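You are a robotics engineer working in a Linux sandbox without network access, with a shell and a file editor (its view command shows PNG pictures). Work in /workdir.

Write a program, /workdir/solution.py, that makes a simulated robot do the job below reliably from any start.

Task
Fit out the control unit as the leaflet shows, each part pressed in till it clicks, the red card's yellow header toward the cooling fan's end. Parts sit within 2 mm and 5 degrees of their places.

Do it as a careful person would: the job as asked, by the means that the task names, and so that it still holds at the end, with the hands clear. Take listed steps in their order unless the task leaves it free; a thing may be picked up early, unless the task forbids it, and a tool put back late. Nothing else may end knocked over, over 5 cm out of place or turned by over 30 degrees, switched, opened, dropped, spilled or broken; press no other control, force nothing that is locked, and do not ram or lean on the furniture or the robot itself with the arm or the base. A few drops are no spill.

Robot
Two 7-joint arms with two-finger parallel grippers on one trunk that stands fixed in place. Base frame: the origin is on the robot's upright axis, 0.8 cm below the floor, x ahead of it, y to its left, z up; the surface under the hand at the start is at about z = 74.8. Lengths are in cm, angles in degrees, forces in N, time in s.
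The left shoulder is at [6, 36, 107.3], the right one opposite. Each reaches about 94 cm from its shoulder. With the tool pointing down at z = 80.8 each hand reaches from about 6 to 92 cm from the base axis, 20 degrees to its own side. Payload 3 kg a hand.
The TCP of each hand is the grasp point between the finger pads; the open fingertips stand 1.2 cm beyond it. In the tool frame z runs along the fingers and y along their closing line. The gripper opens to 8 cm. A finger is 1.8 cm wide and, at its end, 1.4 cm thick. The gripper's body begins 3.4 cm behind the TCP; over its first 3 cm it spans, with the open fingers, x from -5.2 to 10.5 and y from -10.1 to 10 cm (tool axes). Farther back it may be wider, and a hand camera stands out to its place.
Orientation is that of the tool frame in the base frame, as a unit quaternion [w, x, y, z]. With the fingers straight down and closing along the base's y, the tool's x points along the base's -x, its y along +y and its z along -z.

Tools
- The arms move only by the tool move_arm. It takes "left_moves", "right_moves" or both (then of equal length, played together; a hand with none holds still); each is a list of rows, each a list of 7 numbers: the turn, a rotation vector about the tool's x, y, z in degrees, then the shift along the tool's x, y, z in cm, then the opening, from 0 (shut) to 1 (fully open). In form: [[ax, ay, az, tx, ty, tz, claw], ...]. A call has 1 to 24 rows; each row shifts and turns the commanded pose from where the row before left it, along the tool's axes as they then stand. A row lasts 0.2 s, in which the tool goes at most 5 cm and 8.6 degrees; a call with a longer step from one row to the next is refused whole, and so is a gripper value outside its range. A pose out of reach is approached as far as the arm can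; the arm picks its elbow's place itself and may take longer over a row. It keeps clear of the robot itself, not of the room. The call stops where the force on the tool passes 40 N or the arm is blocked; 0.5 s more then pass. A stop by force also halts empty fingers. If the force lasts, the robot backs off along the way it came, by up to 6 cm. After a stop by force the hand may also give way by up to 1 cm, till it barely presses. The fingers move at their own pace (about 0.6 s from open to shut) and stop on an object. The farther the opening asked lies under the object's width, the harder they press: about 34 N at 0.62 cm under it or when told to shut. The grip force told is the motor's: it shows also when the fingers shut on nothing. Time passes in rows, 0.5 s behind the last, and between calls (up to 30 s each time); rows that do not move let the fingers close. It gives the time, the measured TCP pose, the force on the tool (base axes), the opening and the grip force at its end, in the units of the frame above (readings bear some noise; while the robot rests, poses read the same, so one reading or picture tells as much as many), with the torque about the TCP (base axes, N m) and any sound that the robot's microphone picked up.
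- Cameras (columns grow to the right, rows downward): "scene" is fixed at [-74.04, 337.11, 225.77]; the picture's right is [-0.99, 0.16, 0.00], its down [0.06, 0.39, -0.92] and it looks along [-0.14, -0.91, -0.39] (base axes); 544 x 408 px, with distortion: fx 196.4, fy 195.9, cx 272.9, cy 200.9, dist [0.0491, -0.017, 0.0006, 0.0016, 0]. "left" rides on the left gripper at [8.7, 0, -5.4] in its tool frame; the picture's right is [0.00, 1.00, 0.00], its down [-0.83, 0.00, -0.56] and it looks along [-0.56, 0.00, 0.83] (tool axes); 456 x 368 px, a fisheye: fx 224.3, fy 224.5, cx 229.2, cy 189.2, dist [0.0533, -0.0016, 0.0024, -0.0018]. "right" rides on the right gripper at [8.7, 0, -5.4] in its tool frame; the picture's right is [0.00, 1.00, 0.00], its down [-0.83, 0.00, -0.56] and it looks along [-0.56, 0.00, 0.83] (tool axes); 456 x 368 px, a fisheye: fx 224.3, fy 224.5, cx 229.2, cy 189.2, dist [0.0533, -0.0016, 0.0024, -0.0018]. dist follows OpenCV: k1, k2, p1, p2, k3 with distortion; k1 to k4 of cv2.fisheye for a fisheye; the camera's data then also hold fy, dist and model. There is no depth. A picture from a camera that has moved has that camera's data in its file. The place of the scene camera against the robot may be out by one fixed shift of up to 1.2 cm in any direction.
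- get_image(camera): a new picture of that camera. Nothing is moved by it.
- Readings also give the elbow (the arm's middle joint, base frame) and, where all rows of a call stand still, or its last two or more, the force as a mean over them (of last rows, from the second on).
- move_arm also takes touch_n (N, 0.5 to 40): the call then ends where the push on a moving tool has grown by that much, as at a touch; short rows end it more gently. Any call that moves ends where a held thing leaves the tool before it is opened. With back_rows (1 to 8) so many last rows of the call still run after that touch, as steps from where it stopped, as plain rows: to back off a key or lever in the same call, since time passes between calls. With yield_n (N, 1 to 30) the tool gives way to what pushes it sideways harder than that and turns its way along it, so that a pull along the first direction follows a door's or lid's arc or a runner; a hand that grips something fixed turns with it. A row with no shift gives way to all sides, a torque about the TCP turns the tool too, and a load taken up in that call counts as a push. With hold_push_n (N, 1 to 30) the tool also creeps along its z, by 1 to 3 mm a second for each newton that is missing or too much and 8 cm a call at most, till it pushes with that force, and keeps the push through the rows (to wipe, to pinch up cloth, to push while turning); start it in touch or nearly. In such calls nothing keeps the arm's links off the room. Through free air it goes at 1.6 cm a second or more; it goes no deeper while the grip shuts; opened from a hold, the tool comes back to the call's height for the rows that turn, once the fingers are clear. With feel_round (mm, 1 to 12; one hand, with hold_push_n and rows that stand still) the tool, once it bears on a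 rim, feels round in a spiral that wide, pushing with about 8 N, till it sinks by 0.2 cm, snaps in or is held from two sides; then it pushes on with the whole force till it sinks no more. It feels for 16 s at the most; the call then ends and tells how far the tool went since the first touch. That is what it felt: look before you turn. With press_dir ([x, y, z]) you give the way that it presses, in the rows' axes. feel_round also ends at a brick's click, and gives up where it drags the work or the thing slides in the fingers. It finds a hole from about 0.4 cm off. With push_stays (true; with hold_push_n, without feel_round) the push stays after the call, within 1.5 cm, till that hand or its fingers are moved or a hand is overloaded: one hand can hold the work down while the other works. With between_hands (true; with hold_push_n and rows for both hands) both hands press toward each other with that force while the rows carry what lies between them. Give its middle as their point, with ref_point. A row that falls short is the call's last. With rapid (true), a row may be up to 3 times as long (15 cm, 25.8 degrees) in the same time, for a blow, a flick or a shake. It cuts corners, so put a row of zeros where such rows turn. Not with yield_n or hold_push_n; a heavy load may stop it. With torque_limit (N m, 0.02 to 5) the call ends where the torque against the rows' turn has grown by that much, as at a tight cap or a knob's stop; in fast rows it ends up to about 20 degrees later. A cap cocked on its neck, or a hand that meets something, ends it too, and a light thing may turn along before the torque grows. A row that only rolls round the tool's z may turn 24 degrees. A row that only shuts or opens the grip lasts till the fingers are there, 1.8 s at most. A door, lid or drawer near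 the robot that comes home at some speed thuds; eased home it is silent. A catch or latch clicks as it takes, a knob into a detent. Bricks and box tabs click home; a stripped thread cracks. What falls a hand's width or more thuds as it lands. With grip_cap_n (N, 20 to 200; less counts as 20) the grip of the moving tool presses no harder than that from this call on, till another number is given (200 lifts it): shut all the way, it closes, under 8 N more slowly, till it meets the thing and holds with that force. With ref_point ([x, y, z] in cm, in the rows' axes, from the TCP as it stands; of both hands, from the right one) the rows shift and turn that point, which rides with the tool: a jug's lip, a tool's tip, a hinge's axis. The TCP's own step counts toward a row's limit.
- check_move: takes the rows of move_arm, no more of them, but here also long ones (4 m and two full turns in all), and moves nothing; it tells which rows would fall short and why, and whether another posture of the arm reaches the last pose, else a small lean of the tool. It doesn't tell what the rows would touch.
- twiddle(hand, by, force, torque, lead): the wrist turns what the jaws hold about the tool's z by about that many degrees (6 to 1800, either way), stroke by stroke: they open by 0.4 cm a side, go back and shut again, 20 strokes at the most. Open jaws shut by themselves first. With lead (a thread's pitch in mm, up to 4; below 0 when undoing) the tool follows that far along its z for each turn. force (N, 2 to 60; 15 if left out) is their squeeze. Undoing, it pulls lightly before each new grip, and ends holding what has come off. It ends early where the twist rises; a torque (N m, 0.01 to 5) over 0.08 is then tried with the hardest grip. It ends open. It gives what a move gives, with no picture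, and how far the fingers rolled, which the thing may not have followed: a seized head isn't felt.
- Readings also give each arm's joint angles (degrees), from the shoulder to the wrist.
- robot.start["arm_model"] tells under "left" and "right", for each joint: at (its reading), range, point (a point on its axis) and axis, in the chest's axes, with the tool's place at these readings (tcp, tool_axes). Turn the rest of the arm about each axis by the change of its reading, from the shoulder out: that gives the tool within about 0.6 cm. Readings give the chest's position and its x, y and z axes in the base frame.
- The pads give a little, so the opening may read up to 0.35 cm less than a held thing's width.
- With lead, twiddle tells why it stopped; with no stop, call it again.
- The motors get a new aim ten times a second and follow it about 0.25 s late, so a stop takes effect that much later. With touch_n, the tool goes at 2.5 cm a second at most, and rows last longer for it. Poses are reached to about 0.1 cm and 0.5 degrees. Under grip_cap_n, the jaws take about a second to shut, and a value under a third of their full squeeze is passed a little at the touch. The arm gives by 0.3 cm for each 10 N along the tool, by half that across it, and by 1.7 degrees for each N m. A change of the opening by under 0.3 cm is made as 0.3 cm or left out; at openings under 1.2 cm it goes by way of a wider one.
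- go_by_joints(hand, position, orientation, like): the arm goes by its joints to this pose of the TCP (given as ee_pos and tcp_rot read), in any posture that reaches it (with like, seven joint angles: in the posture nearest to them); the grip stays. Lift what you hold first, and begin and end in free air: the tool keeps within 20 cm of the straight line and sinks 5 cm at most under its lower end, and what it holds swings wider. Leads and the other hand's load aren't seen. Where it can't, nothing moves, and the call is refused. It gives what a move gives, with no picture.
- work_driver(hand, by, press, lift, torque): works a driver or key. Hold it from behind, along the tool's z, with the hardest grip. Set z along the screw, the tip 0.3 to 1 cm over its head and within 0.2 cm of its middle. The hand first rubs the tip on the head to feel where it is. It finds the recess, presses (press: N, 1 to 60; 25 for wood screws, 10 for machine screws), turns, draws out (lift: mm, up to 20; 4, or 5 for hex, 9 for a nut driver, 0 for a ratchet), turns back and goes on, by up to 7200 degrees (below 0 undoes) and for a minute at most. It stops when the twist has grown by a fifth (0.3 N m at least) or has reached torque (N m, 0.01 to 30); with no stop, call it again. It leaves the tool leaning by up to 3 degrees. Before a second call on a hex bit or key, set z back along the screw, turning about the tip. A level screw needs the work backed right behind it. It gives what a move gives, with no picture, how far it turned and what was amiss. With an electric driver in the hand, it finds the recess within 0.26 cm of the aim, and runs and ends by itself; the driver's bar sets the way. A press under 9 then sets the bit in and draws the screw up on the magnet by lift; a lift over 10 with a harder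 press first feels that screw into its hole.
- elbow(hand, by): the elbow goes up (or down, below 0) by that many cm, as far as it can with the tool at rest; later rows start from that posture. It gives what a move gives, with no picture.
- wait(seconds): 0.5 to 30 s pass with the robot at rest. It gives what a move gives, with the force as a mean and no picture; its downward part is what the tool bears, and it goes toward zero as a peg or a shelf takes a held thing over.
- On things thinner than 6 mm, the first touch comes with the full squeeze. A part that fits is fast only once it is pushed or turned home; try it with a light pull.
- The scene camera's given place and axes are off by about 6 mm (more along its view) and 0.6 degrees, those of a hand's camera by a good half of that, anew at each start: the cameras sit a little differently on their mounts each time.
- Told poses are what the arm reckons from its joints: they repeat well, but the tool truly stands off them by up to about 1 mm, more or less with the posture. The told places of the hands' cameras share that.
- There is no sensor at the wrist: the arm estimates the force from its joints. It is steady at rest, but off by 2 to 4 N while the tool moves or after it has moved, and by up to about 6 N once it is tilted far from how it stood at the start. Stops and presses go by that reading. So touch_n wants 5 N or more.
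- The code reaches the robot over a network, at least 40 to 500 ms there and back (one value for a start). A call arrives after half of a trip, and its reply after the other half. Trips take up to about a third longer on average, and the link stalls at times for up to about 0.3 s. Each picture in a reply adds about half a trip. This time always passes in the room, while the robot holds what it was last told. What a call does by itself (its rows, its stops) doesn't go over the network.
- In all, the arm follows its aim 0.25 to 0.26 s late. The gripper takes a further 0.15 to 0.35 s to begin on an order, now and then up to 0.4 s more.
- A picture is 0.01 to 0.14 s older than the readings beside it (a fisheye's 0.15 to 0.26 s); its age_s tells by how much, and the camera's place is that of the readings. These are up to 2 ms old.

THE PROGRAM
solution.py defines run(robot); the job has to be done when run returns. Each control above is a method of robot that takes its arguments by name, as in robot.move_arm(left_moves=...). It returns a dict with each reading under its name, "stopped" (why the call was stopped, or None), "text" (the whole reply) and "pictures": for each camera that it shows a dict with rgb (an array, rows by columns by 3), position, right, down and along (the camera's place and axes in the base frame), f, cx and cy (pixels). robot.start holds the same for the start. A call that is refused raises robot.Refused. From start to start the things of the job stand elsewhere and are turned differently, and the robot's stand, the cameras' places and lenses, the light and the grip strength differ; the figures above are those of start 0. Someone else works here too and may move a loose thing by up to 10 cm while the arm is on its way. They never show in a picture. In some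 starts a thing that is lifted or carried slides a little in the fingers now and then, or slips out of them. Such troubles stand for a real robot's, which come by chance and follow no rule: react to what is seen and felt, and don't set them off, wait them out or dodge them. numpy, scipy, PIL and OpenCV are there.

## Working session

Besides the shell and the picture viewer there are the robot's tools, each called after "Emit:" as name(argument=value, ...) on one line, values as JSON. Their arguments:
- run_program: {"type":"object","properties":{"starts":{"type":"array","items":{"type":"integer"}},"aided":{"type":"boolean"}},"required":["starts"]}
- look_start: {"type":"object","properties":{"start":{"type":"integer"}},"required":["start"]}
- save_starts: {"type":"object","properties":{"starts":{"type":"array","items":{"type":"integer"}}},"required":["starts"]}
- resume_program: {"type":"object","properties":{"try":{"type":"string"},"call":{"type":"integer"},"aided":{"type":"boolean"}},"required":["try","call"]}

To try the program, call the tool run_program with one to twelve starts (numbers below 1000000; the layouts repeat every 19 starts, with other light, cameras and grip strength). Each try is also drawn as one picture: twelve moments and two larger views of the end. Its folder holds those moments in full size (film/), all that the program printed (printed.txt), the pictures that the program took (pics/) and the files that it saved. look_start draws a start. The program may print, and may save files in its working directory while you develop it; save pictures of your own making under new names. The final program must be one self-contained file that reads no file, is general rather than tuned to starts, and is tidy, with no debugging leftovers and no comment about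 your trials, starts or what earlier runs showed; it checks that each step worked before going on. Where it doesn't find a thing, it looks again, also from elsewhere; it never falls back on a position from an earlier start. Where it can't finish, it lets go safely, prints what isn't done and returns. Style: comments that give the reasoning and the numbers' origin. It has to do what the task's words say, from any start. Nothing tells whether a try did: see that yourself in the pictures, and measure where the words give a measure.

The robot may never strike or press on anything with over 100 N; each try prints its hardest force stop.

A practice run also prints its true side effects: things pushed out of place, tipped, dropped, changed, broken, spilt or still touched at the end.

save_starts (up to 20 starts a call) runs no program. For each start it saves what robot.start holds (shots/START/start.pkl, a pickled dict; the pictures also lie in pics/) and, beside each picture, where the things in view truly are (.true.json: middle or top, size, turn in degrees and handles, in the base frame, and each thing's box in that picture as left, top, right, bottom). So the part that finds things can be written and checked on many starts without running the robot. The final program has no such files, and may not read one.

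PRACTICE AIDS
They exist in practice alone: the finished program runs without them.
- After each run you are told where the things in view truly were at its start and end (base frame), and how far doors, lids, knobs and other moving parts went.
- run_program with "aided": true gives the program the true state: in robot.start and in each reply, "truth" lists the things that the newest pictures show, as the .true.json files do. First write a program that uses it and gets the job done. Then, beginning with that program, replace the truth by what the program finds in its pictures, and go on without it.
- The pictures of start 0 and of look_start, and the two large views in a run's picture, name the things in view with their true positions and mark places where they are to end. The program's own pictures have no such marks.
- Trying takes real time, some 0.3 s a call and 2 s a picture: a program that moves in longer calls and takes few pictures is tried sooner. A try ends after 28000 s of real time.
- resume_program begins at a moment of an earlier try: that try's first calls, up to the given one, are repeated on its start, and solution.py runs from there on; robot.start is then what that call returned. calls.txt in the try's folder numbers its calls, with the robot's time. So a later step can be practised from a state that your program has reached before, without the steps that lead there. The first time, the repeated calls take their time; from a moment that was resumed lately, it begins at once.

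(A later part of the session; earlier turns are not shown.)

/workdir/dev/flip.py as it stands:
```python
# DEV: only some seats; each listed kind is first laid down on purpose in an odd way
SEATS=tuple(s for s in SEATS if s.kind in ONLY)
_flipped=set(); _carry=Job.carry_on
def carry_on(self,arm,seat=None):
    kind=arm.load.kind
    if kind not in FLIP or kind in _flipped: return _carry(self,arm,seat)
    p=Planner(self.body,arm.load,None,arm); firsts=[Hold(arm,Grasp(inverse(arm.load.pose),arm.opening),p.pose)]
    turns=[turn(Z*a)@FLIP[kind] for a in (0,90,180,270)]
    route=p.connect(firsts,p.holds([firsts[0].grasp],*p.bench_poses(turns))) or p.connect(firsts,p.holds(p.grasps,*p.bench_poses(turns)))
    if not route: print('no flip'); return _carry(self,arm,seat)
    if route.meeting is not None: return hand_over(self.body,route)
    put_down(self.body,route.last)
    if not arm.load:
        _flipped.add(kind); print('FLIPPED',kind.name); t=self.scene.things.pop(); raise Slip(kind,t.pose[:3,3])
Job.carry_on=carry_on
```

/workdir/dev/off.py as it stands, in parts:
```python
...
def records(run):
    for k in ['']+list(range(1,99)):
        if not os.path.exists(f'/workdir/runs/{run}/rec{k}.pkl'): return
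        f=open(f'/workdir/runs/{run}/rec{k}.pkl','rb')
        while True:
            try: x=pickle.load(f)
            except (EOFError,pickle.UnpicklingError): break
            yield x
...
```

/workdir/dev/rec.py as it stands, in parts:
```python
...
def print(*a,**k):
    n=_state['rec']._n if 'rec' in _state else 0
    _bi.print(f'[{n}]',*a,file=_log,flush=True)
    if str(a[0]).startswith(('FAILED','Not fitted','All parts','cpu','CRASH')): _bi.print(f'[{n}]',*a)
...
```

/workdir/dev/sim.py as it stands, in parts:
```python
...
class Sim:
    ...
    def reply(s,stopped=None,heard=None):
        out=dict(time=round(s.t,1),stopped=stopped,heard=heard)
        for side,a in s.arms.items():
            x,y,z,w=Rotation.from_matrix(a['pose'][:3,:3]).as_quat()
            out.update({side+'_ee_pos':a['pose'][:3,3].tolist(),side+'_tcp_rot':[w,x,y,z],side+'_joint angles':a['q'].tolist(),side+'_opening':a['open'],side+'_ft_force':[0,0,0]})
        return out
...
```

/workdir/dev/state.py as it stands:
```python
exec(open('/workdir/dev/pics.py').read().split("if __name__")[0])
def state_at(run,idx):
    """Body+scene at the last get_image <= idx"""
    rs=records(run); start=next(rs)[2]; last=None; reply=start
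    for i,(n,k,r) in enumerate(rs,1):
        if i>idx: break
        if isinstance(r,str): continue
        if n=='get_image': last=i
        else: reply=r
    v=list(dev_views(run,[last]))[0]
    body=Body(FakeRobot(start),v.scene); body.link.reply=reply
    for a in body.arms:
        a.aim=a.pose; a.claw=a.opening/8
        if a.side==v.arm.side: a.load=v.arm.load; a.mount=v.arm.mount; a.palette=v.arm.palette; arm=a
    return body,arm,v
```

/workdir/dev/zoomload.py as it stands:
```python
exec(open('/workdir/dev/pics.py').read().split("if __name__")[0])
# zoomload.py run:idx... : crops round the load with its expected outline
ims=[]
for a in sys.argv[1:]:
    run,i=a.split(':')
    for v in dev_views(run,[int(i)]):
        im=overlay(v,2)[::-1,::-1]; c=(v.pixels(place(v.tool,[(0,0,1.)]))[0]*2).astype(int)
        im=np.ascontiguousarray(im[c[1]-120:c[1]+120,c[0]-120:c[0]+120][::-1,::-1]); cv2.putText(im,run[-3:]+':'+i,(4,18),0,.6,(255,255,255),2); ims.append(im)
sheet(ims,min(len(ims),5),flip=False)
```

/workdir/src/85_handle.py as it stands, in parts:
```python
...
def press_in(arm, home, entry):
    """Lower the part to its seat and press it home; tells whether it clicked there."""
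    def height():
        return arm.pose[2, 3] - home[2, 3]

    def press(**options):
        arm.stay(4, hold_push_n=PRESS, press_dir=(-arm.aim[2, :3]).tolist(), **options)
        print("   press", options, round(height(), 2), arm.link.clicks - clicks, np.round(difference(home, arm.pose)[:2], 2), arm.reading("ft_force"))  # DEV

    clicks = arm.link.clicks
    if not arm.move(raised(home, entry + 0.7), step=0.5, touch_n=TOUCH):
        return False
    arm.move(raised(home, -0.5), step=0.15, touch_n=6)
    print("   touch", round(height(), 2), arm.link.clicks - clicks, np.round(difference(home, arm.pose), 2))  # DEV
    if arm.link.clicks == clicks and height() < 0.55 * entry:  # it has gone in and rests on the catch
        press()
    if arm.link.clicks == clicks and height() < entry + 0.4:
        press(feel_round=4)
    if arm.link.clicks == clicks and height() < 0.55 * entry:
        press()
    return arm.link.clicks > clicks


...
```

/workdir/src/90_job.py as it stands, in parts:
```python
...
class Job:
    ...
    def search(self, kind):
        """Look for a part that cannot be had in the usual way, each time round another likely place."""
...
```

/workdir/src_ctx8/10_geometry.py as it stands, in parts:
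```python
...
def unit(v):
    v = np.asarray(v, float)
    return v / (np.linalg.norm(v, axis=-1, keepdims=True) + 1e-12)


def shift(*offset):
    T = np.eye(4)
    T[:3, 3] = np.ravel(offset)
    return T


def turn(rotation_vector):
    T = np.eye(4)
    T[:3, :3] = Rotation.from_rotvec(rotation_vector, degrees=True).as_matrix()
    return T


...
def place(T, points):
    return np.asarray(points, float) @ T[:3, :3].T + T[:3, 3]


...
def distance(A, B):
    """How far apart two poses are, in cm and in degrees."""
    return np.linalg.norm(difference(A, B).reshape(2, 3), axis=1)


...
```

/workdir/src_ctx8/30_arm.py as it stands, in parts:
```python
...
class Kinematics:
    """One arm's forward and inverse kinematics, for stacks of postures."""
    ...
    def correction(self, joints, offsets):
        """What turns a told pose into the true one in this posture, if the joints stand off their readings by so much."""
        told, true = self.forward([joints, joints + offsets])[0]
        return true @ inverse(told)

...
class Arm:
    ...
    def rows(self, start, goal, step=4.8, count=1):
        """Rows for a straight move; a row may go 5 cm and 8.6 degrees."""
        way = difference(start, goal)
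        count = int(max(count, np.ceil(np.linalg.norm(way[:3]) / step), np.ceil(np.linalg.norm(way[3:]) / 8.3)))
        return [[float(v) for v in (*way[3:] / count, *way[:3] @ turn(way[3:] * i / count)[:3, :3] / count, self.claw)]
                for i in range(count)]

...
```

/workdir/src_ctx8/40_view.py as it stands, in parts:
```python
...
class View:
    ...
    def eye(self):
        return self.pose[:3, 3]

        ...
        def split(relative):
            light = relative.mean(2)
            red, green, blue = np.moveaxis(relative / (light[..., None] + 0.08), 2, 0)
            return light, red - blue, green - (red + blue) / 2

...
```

```bash
cd /workdir && cat > dev/t89.py <<'E'
exec(open('/workdir/dev/state.py').read())
import re
for run in sys.argv[1:]:
    L=open(f'/workdir/runs/{run}/log.txt').read()
    a=int(re.search(r'\[(\d+)\] The encoder module is in',L)[1]); m=re.search(r'\[(\d+)\] The cooling fan is in',L)
    if not m: continue
    b=int(m[1]); out=[]; d={}
    for i,(n,k,r) in enumerate(records(run)):
        if i==0: kin={s:Kinematics(r,s) for s in('left','right')}
        if i>b: break
        if isinstance(r,str) or i==0: continue
        if n=='get_image': d[k['camera']]=e=r['dev']
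        if i>a and n=='move_arm':
            side='left' if 'left_moves' in k else 'right'; rows=k[side+'_moves']; S=e['scale']; top=e['board'][2,3]
            z=place(kin[side].correction(np.array(r[side+'_joint angles']),d[side]['offsets']),np.array(r[side+'_ee_pos']))[2]-1.2
            if len(rows)==1 and rows[0]==[0.0]*7: out.append(f"d {(1.6*S-(z-top+1.6*S))/S:.2f}")
            if 'hold_push_n' in k: out.append(f"tip {(z-top)/S:.2f}{'*' if r.get('heard') else ''}")
    print(run[9:],*out,end=' | ',flush=True)
E
ls runs | grep -E '^02[69]' | xargs -n11 -P2 python3 dev/t89.py; python3 dev/zoomload.py 029_start183:214 029_start183:218 029_start183:227 029_start183:282
```

```text
158 d 0.90 tip 2.69* | 175 d 0.64 tip 2.97* | 160 d 0.79 tip 2.75* | 176 d 0.91 tip 2.71* | 161 d 0.99 tip 2.66* | 178 d 0.80 tip 2.82* | 162 d 0.64 tip 2.96* | 182 d 0.67 tip 2.93* | 163 d 0.88 tip 2.73* | 164 d 0.84 tip 2.75* | 183 d 1.15 tip 2.52 tip 2.50 tip 2.51 tip 2.50 d 0.99 tip 2.62* | 165 d 0.84 tip 2.79* | 186 d 0.94 tip 2.68* | 166 d 0.77 tip 2.86* | 167 d 0.83 tip 2.80* | 187 d 0.63 tip 3.00* | 75 d 0.74 tip 2.88* | 188 d 0.93 tip 2.69* | 174 d 0.55 tip 3.05* | 190 d 0.92 tip 2.68* | 191 d 0.50 tip 3.08* | 192 d 0.98 tip 2.64* | 
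```

View /workdir/view/a.png

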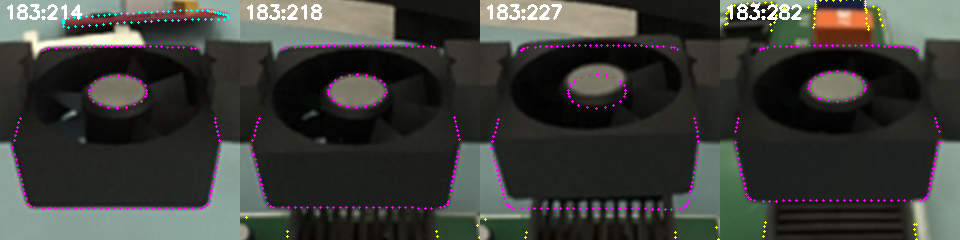

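```bash
cd /workdir && cat > dev/t90.py <<'E'
exec(open('/workdir/dev/state.py').read())
def told(r,side):
    w,x,y,z=r[side+'_tcp_rot']; T=shift(r[side+'_ee_pos']); T[:3,:3]=Rotation.from_quat([x,y,z,w]).as_matrix(); return T
run=sys.argv[1]; a,b=map(int,sys.argv[2:4])
for i,(n,k,r) in enumerate(records(run)):
    if i==0: cmd={s:told(r,s) for s in('left','right')}; prev=r; continue
    if i>b: break
    if isinstance(r,str) or n=='get_image': continue
    for s in cmd:
        if n=='go_by_joints' and k['hand']==s: cmd[s]=told(r,s); print(i,'swing') if i>=a else 0
        if s+'_moves' in k:
            D=np.eye(4)
            for row in k[s+'_moves']: D=D@shift(row[3:6])@turn(row[:3])
            cmd[s]=cmd[s]@D; T=told(r,s)
            if r['stopped'] or 'hold_push_n' in k: cmd[s]=T; print(i,s[0],'stop') if i>=a else 0
            elif i>=a: print(i,s[0],len(k[s+'_moves']),'cum',np.round((T-cmd[s])[:3,3],2),round(distance(T,cmd[s])[1],2),'own',np.round((T-told(prev,s)@D)[:3,3],2))
    prev=r
E
python3 dev/t90.py 029_start183 196 221; python3 dev/t90.py 029_start191 $(grep 'encoder module is in' runs/029_start191/log.txt | tr -dc 0-9) $(grep 'fan is in' runs/029_start191/log.txt | tr -dc 0-9) | head -22
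```

```text
196 l stop
197 l 1 cum [-0.01  0.    0.  ] 0.0 own [-0.01  0.    0.  ]
198 l 2 cum [ 0.02 -0.02 -0.08] 0.11 own [ 0.03 -0.02 -0.08]
199 r 11 cum [ 0.05 -0.04 -0.19] 0.32 own [-0.06  0.   -0.02]
202 l 16 cum [ 0.12 -0.01 -0.08] 0.46 own [0.08 0.01 0.01]
203 r 14 cum [ 0.12 -0.08 -0.16] 0.27 own [ 0.06 -0.04 -0.02]
206 r 17 cum [ 0.13  0.06 -0.21] 0.45 own [-0.    0.12 -0.04]
209 r 1 cum [ 0.1   0.05 -0.21] 0.43 own [-0.04 -0.01 -0.01]
210 r 17 cum [ 0.21 -0.01 -0.3 ] 0.43 own [ 0.07 -0.08 -0.09]
211 r 1 cum [ 0.21 -0.01 -0.29] 0.43 own [0.   0.   0.01]
212 r 4 cum [ 0.09 -0.02 -0.26] 0.43 own [-0.08  0.01  0.03]
215 r 24 cum [ 0.1   0.05 -0.08] 0.64 own [0.15 0.1  0.05]
216 r 3 cum [ 0.1   0.01 -0.14] 0.57 own [-0.   -0.03 -0.1 ]
219 r 1 cum [ 0.1   0.02 -0.13] 0.55 own [-0.    0.01 -0.01]
220 r 7 cum [ 0.16  0.01 -0.16] 0.55 own [ 0.03 -0.03 -0.03]
221 r stop
198 l 2 cum [ 0.05  0.02 -0.17] 0.16 own [ 0.06  0.02 -0.17]
199 l 19 cum [ 0.04  0.12 -0.18] 0.23 own [-0.17  0.    0.09]
200 r 12 cum [0.06 0.06 0.32] 0.35 own [-0.06 -0.01  0.  ]
203 r 10 cum [0.02 0.06 0.33] 0.69 own [-0.04 -0.01 -0.  ]
206 r 8 cum [ 0.09 -0.03  0.22] 0.42 own [ 0.01 -0.04 -0.14]
209 r 1 cum [0.13 0.02 0.3 ] 0.46 own [ 0.04  0.03 -0.  ]
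210 r 17 cum [ 0.16 -0.07  0.34] 0.48 own [-0.03 -0.07  0.04]
211 r 1 cum [ 0.16 -0.07  0.36] 0.38 own [0.   0.   0.02]
212 r 4 cum [0.1  0.03 0.4 ] 0.48 own [-0.01  0.07  0.04]
215 r 9 cum [0.08 0.01 0.35] 0.33 own [-0.03 -0.02  0.06]
218 r 1 cum [ 0.08 -0.03  0.31] 0.42 own [-0.   -0.03 -0.01]
219 r 6 cum [0.07 0.04 0.31] 0.42 own [-0.02  0.07 -0.  ]
220 r stop
221 r stop
222 r 1 cum [-0.01  0.    0.  ] 0.0 own [-0.01  0.    0.  ]
223 r 2 cum [ 0.1  -0.01 -0.07] 0.0 own [ 0.11 -0.01 -0.07]
```

```bash
cd /workdir && cat > dev/t91.py <<'E'
exec(open('/workdir/dev/state.py').read())
import collections
def told(r,side):
    w,x,y,z=r[side+'_tcp_rot']; T=shift(r[side+'_ee_pos']); T[:3,:3]=Rotation.from_quat([x,y,z,w]).as_matrix(); return T
st=collections.defaultdict(list)
for run in sys.argv[1:]:
  for i,(n,k,r) in enumerate(records(run)):
    if i==0: cmd={s:told(r,s) for s in('left','right')}; prev=r; pushed={}; continue
    if isinstance(r,str) or n=='get_image': continue
    for s in cmd:
        if n=='go_by_joints' and k['hand']==s: cmd[s]=told(r,s)
        if s+'_moves' in k:
            D=np.eye(4); rows=k[s+'_moves']
            for row in rows: D=D@shift(row[3:6])@turn(row[:3])
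            cmd[s]=cmd[s]@D; T=told(r,s)
            if r['stopped'] or 'hold_push_n' in k: cmd[s]=T; pushed[s]=i
            else:
                O=told(prev,s)@D
                if i>pushed.get(s,-9)+3: st['touch' if 'touch_n' in k else 'still' if not np.any(rows[0][:6]) else '1' if len(rows)==1 else '<6' if len(rows)<6 else 'long'].append([*(T-cmd[s])[:3,3],distance(T,cmd[s])[1],*(T-O)[:3,3],distance(T,O)[1]])
                if (distance(T,cmd[s])>(.3,1.2)).any(): cmd[s]=T
    prev=r
for k,v in st.items(): v=np.array(v); print(k,len(v),'rms',np.sqrt((v**2).mean(0)),'p99',np.percentile(abs(v),99,axis=0),'mean z',v[:,6].mean().round(2))
E
python3 dev/t91.py 029_start183 029_start191 029_start174 029_start186 029_start190; grep -n "\.aim" src/*.py dev/sim*.py dev/state.py dev/drop.py dev/flip.py | wc -l
```

```text
long 860 rms [0.1  0.07 0.11 0.31 0.09 0.06 0.09 0.31] p99 [0.31 0.2  0.33 0.65 0.3  0.21 0.3  0.6 ] mean z 0.0
<6 397 rms [0.08 0.06 0.09 0.28 0.05 0.05 0.05 0.19] p99 [0.23 0.18 0.24 0.55 0.13 0.18 0.13 0.47] mean z -0.01
1 194 rms [0.09 0.07 0.09 0.32 0.04 0.04 0.04 0.24] p99 [0.26 0.18 0.23 0.65 0.1  0.11 0.1  0.54] mean z -0.0
still 269 rms [0.08 0.06 0.09 0.29 0.04 0.02 0.02 0.18] p99 [0.19 0.17 0.23 0.56 0.13 0.09 0.09 0.55] mean z 0.0
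touch 274 rms [0.09 0.06 0.09 0.3  0.05 0.04 0.05 0.14] p99 [0.24 0.18 0.23 0.63 0.11 0.1  0.14 0.53] mean z 0.01
23
```

```bash
cd /workdir && cat > dev/t92.py <<'E'
exec(open('/workdir/dev/state.py').read())
import collections,re
c=collections.Counter(); T=collections.defaultdict(list)
for run in sys.argv[1:]:
  for i,(n,k,r) in enumerate(records(run)):
    if isinstance(r,str) or n=='get_image': continue
    if i and 'hold_push_n' in k:
        s='left' if 'left_moves' in k else 'right'
        key=('feel' if 'feel_round' in k else 'plain',k['hold_push_n'],r.get('heard'),re.sub(r'.*hand\): |; the comm.*','',r['stopped'] or '')[:70]); c[key]+=1; T[key].append((r['time']-prev['time'],r[s+'_ft_force'][2],r[s+'_ee_pos'][2]-prev[s+'_ee_pos'][2]))
    prev=r
for k,n in c.most_common(): print(n,k,np.mean(T[k],0),np.max(T[k],0)[1])
E
python3 dev/t92.py $(ls runs | grep -E '^02[679]'); python3 - <<'E'
import re,os,numpy as np,collections
kinds=collections.defaultdict(list)
for run in sorted(os.listdir('runs')):
    if not re.match('02[679]',run): continue
    for l in open(f'runs/{run}/log.txt'):
        m=re.search(r'touch (\S+) (\d)',l)
        if m: last=float(m[1])
        m=re.search(r'The (.*) is in',l)
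        if m: kinds[m[1].split()[-1]].append(last)
for k,v in kinds.items(): print(k,np.histogram(v,np.arange(-.2,1.11,.1))[0])
E
```

```text
299 ('feel', 30, 'snap', 'it sank and bears again, or is held from two sides') [ 5.7   1.32 -0.64] 6.8
162 ('plain', 30, 'snap', '') [ 1.54 28.36 -0.17] 31.6
23 ('feel', 30, None, 'it sank and bears again, or is held from two sides') [ 7.46  0.36 -0.38] 6.0
3 ('plain', 30, None, '') [ 1.47 29.57 -0.02] 31.3
2 ('feel', 30, 'snap', 'the force on the tool passed its limit at 40 N (the readings are from ') [ 9.1   0.75 -0.59] 0.8
1 ('feel', 30, None, 'the held thing left the tool') [ 5.9   2.4  -0.46] 2.4
1 ('feel', 30, None, 'the force on the tool passed its limit at 116 N (the readings are from') [ 6.2   1.1  -0.35] 1.1
relay [ 0  0  0  0  0  0  4 21 27 19 11  2  0]
module [0 0 0 0 0 0 0 9 8 6 4 1 0]
fan [ 0  0 11  2  0  8  6  1  0  0  0  0  0]
fuse [ 0  0  0  0  0  0  7 33 11 19 14  0  0]
pillar [ 0  2 27 17  1  0 10 35 16  2  0  0  0]
card [ 0  0  3 14  0  0  0  1  7  1  0  0  0]
block [ 0  0  8 44  9  0  1  8 19 10  4  0  0]
```

```bash
cd /workdir && cat > dev/t93.py <<'E'
exec(open('/workdir/dev/state.py').read())
import re
def told(r,side):
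    w,x,y,z=r[side+'_tcp_rot']; T=shift(r[side+'_ee_pos']); T[:3,:3]=Rotation.from_quat([x,y,z,w]).as_matrix(); return T
for run in sys.argv[1:]:
  if 'held thing left' not in open(f'/workdir/runs/{run}/log.txt').read(): continue
  L=open(f'/workdir/runs/{run}/log.txt').read(); pend=None; hist=[]
  for i,(n,k,r) in enumerate(records(run)):
    if isinstance(r,str) or i==0: continue
    if n=='get_image': d=r['dev']; continue
    if n=='move_arm':
        s='left' if 'left_moves' in k else 'right'; rows=k[s+'_moves']
        if 'held thing left' in (r['stopped'] or ''):
            m=re.search(r'row (\d+)',r['stopped']); j=int(m[1]) if m else len(rows); T=told(r,s); h=d['board'][2,3]-1.6*d['scale']
            name=re.search(r'\[(?:%d|%d)\] Looking for it: the (.*) slipped'%(i,i+1),L); v=T[:3,:3]@rows[j-1][3:6]
            pend=(f"{run[9:]} {name[1].split()[-1] if name else '?'} r{j}/{len(rows)} t{r['time']-tg:.0f} d{np.linalg.norm((T-G)[:3,3]):.0f} {'HO' if G[2,3]>h+6 else 'PK'} tilt{np.degrees(np.arccos(-T[2,2])):.0f} h{T[2,3]-h:.0f} v{np.linalg.norm(v[:2]):.1f}",T,unit(v[:2]+1e-6))
        if len(rows)==1 and rows[0]==[0.0]*7 and r[s+'_opening']>.5:
            tg=r['time']; G=told(r,s)
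            if pend: e=(G-pend[1])[:2,3]; print(pend[0],f"-> {e@pend[2]:.0f},{e[1]*pend[2][0]-e[0]*pend[2][1]:.0f}",flush=True); pend=None
  if pend: print(pend[0],'lost',flush=True)
E
ls runs | grep -E '^0(1[5-9]|2)' | xargs -n10 -P2 python3 dev/t93.py | sort -k6,6 -k7,7V | paste - - 
```

```text
134 fuse r15/15 t8 d50 HO tilt0 h31 v0.0 lost	158 block r11/11 t17 d48 HO tilt0 h10 v0.0 -> -1,6
176 pillar r14/14 t17 d25 HO tilt0 h10 v0.0 -> -0,0	186 block r16/16 t13 d26 HO tilt0 h10 v0.0 -> 2,3
26 block r16/16 t15 d12 HO tilt0 h10 v0.0 -> -2,-1	45 relay r9/9 t15 d21 HO tilt1 h7 v0.0 -> -0,-0
186 block r12/15 t11 d21 HO tilt11 h11 v2.1 -> -4,9	173 pillar r5/24 t6 d6 HO tilt14 h10 v1.8 lost
142 ? r1/1 t56 d49 HO tilt15 h2 v0.0 -> -3,-1	162 pillar r19/19 t12 d25 HO tilt15 h11 v0.0 -> -1,-1
169 fuse r4/4 t28 d44 HO tilt15 h5 v0.0 -> 3,11	35 module r10/13 t9 d18 HO tilt16 h12 v2.0 -> -14,6
45 relay r6/9 t9 d8 HO tilt17 h13 v1.8 -> -21,-11	173 relay r8/12 t10 d20 HO tilt21 h14 v3.5 -> 9,12
32 pillar r12/17 t11 d13 HO tilt25 h12 v1.7 -> -5,-1	175 block r8/17 t11 d24 HO tilt26 h13 v3.6 -> 34,0
183 block r9/16 t9 d16 HO tilt27 h12 v2.5 -> -22,6	173 pillar r8/19 t10 d16 HO tilt30 h12 v2.6 -> -9,21
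188 block r5/16 t14 d8 HO tilt35 h13 v2.5 -> -3,16	167 pillar r8/14 t10 d26 HO tilt37 h13 v4.3 -> -17,-16
36 pillar r5/15 t8 d6 HO tilt38 h13 v1.5 -> -12,2	125 pillar r4/15 t16 d10 HO tilt39 h13 v4.4 -> -3,14
176 relay r7/18 t9 d13 HO tilt39 h14 v2.3 -> -8,6	150 fuse r8/13 t10 d12 HO tilt40 h15 v2.0 -> -14,-0
190 relay r4/15 t9 d7 HO tilt43 h14 v3.3 -> -10,0	125 module r4/4 t2 d7 PK tilt0 h9 v0.0 -> 0,0
158 fan r7/8 t6 d24 PK tilt0 h10 v4.0 -> -8,-4	186 fuse r4/4 t2 d8 PK tilt0 h9 v0.0 -> -0,2
35 fuse r4/4 t2 d8 PK tilt0 h9 v0.0 -> 4,6	35 pillar r14/14 t13 d36 PK tilt0 h3 v0.0 -> 11,5
75 fan r19/24 t8 d29 PK tilt0 h10 v2.0 -> -2,1	162 relay r10/16 t7 d37 PK tilt1 h11 v4.5 -> 19,-18
169 fuse r16/16 t7 d27 PK tilt1 h9 v0.0 -> 24,-5	25 card r9/18 t7 d16 PK tilt1 h9 v1.9 -> -2,-2
45 block r14/24 t8 d8 PK tilt1 h9 v0.1 -> 1,4	175 fuse r9/24 t10 d25 PK tilt2 h10 v3.0 -> 5,-0
75 ? r4/14 t66 d6 PK tilt2 h8 v0.0 lost	75 fan r8/17 t6 d20 PK tilt2 h10 v3.1 -> -5,-4
75 relay r8/16 t6 d21 PK tilt6 h9 v3.2 -> -6,1	75 relay r9/16 t6 d25 PK tilt6 h9 v3.2 -> 7,-10
45 relay r6/20 t6 d10 PK tilt9 h10 v1.2 -> 9,0	163 block r17/24 t8 d11 PK tilt13 h11 v0.3 -> 15,16
167 block r4/4 t1 d8 PK tilt15 h10 v0.0 -> -1,4	178 relay r13/24 t8 d9 PK tilt17 h10 v0.2 -> -3,6
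32 relay r12/24 t7 d20 PK tilt19 h15 v1.5 -> 12,14	169 fuse r14/24 t7 d30 PK tilt22 h10 v2.7 -> -1,-3
150 relay r7/15 t5 d13 PK tilt23 h12 v1.5 -> -1,-4	160 module r12/24 t6 d10 PK tilt24 h11 v0.3 -> 3,-1
183 block r7/12 t7 d11 PK tilt25 h12 v0.4 -> -3,0	75 relay r3/3 t1 d6 PK tilt27 h11 v0.0 -> 1,-6
32 relay r14/14 t7 d48 PK tilt28 h10 v0.0 -> 2,2	75 relay r3/3 t1 d6 PK tilt29 h10 v0.0 -> 1,-0
169 block r6/16 t7 d14 PK tilt32 h13 v1.7 -> 15,-4	23 fuse r18/24 t8 d36 PK tilt33 h12 v2.1 -> 7,-7
163 relay r9/12 t6 d11 PK tilt42 h12 v0.6 -> -8,6	26 block r3/3 t1 d6 PK tilt42 h10 v0.0 -> 3,4
173 fuse r20/24 t9 d35 PK tilt47 h14 v1.9 -> 5,13	176 block r16/20 t7 d34 PK tilt47 h12 v2.4 -> 12,7
176 ? r1/23 t16 d67 PK tilt53 h12 v0.0 -> -8,-5	36 relay r15/15 t8 d24 PK tilt59 h15 v0.0 -> -4,-14
```

```bash
cd /workdir && sed -i 's/,T,unit(v\[:2\]+1e-6))/,T,unit(T[:2,2]))/' dev/t93.py && ls runs | grep -E '^0(1[5-9]|2[23679])' | xargs -n10 -P2 python3 dev/t93.py | grep -v 'tilt[0-2] ' | sort -k6,6 -k7,7V | awk '{printf "%s %s %s %s %s | ", $1,$2,$6,$7,$11}'
```

```text
186 block HO tilt11 -1,10 | 173 pillar HO tilt14  | 142 ? HO tilt15 2,2 | 162 pillar HO tilt15 -0,1 | 169 fuse HO tilt15 -10,-5 | 35 module HO tilt16 5,-15 | 45 relay HO tilt17 21,10 | 173 relay HO tilt21 13,8 | 32 pillar HO tilt25 3,4 | 175 block HO tilt26 34,-6 | 183 block HO tilt27 22,9 | 173 pillar HO tilt30 4,22 | 188 block HO tilt35 -7,14 | 167 pillar HO tilt37 -23,-6 | 36 pillar HO tilt38 9,-8 | 125 pillar HO tilt39 -11,-9 | 176 relay HO tilt39 6,-8 | 150 fuse HO tilt40 2,14 | 190 relay HO tilt43 -9,-4 | 75 relay PK tilt6 2,-6 | 75 relay PK tilt6 1,12 | 45 relay PK tilt9 6,6 | 163 block PK tilt13 18,-11 | 167 block PK tilt15 4,0 | 178 relay PK tilt17 3,-6 | 32 relay PK tilt19 10,16 | 169 fuse PK tilt22 -1,-3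 | 150 relay PK tilt23 -2,-4 | 160 module PK tilt24 3,-1 | 183 block PK tilt25 3,-1 | 75 relay PK tilt27 1,-6 | 32 relay PK tilt28 3,-2 | 75 relay PK tilt29 1,-0 | 169 block PK tilt32 12,10 | 23 fuse PK tilt33 7,-7 | 163 relay PK tilt42 8,7 | 26 block PK tilt42 -5,2 | 173 fuse PK tilt47 8,11 | 176 block PK tilt47 12,7 | 176 ? PK tilt53 9,-2 | 36 relay PK tilt59 13,7 | 
```

```bash
cd /workdir && ls src && wc -l src/* && cat dev/build.sh && cat dev/ed.py
```

```text
10_geometry.py
20_kit.py
30_arm.py
40_view.py
45_edges.py
50_bench.py
55_things.py
57_marks.py
60_scene.py
70_travel.py
75_look.py
77_fallen.py
80_plan.py
85_handle.py
90_job.py
   163 src/10_geometry.py
   130 src/20_kit.py
   230 src/30_arm.py
   118 src/40_view.py
   149 src/45_edges.py
   135 src/50_bench.py
   147 src/55_things.py
    61 src/57_marks.py
   114 src/60_scene.py
   124 src/70_travel.py
   147 src/75_look.py
    92 src/77_fallen.py
   306 src/80_plan.py
   176 src/85_handle.py
   188 src/90_job.py
  2280 total
#!/bin/bash
cd /workdir
if [ "$1" = final ]; then cat src/*.py | grep -v '# DEV' | sed -e :a -e '/^\n*$/{$d;N;ba' -e '}' > solution.py
elif [ "$1" = drop ]; then (cat src/*.py; echo "DROP=$2"; cat dev/drop.py dev/rec.py) > solution.py
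elif [ "$1" = flip ]; then (cat src/*.py; echo "$2"; cat dev/flip.py dev/rec.py) > solution.py
else cat src/*.py dev/rec.py > solution.py; fi
python3 -m pyflakes solution.py 2>/dev/null; python3 -c "import ast;ast.parse(open('/workdir/solution.py').read())"; wc -l solution.py
def sub(path, old, new, count=1):
    path='/workdir/src/'+path if not path.startswith('/') else path
    s=open(path).read()
    assert old in s, (path, old)
    open(path,'w').write(s.replace(old,new,count))
def between(path,a,b,new):
    path='/workdir/src/'+path
    s=open(path).read(); i=s.index(a); j=s.index(b,i) if b else len(s)
    open(path,'w').write(s[:i]+new+s[j:])
```

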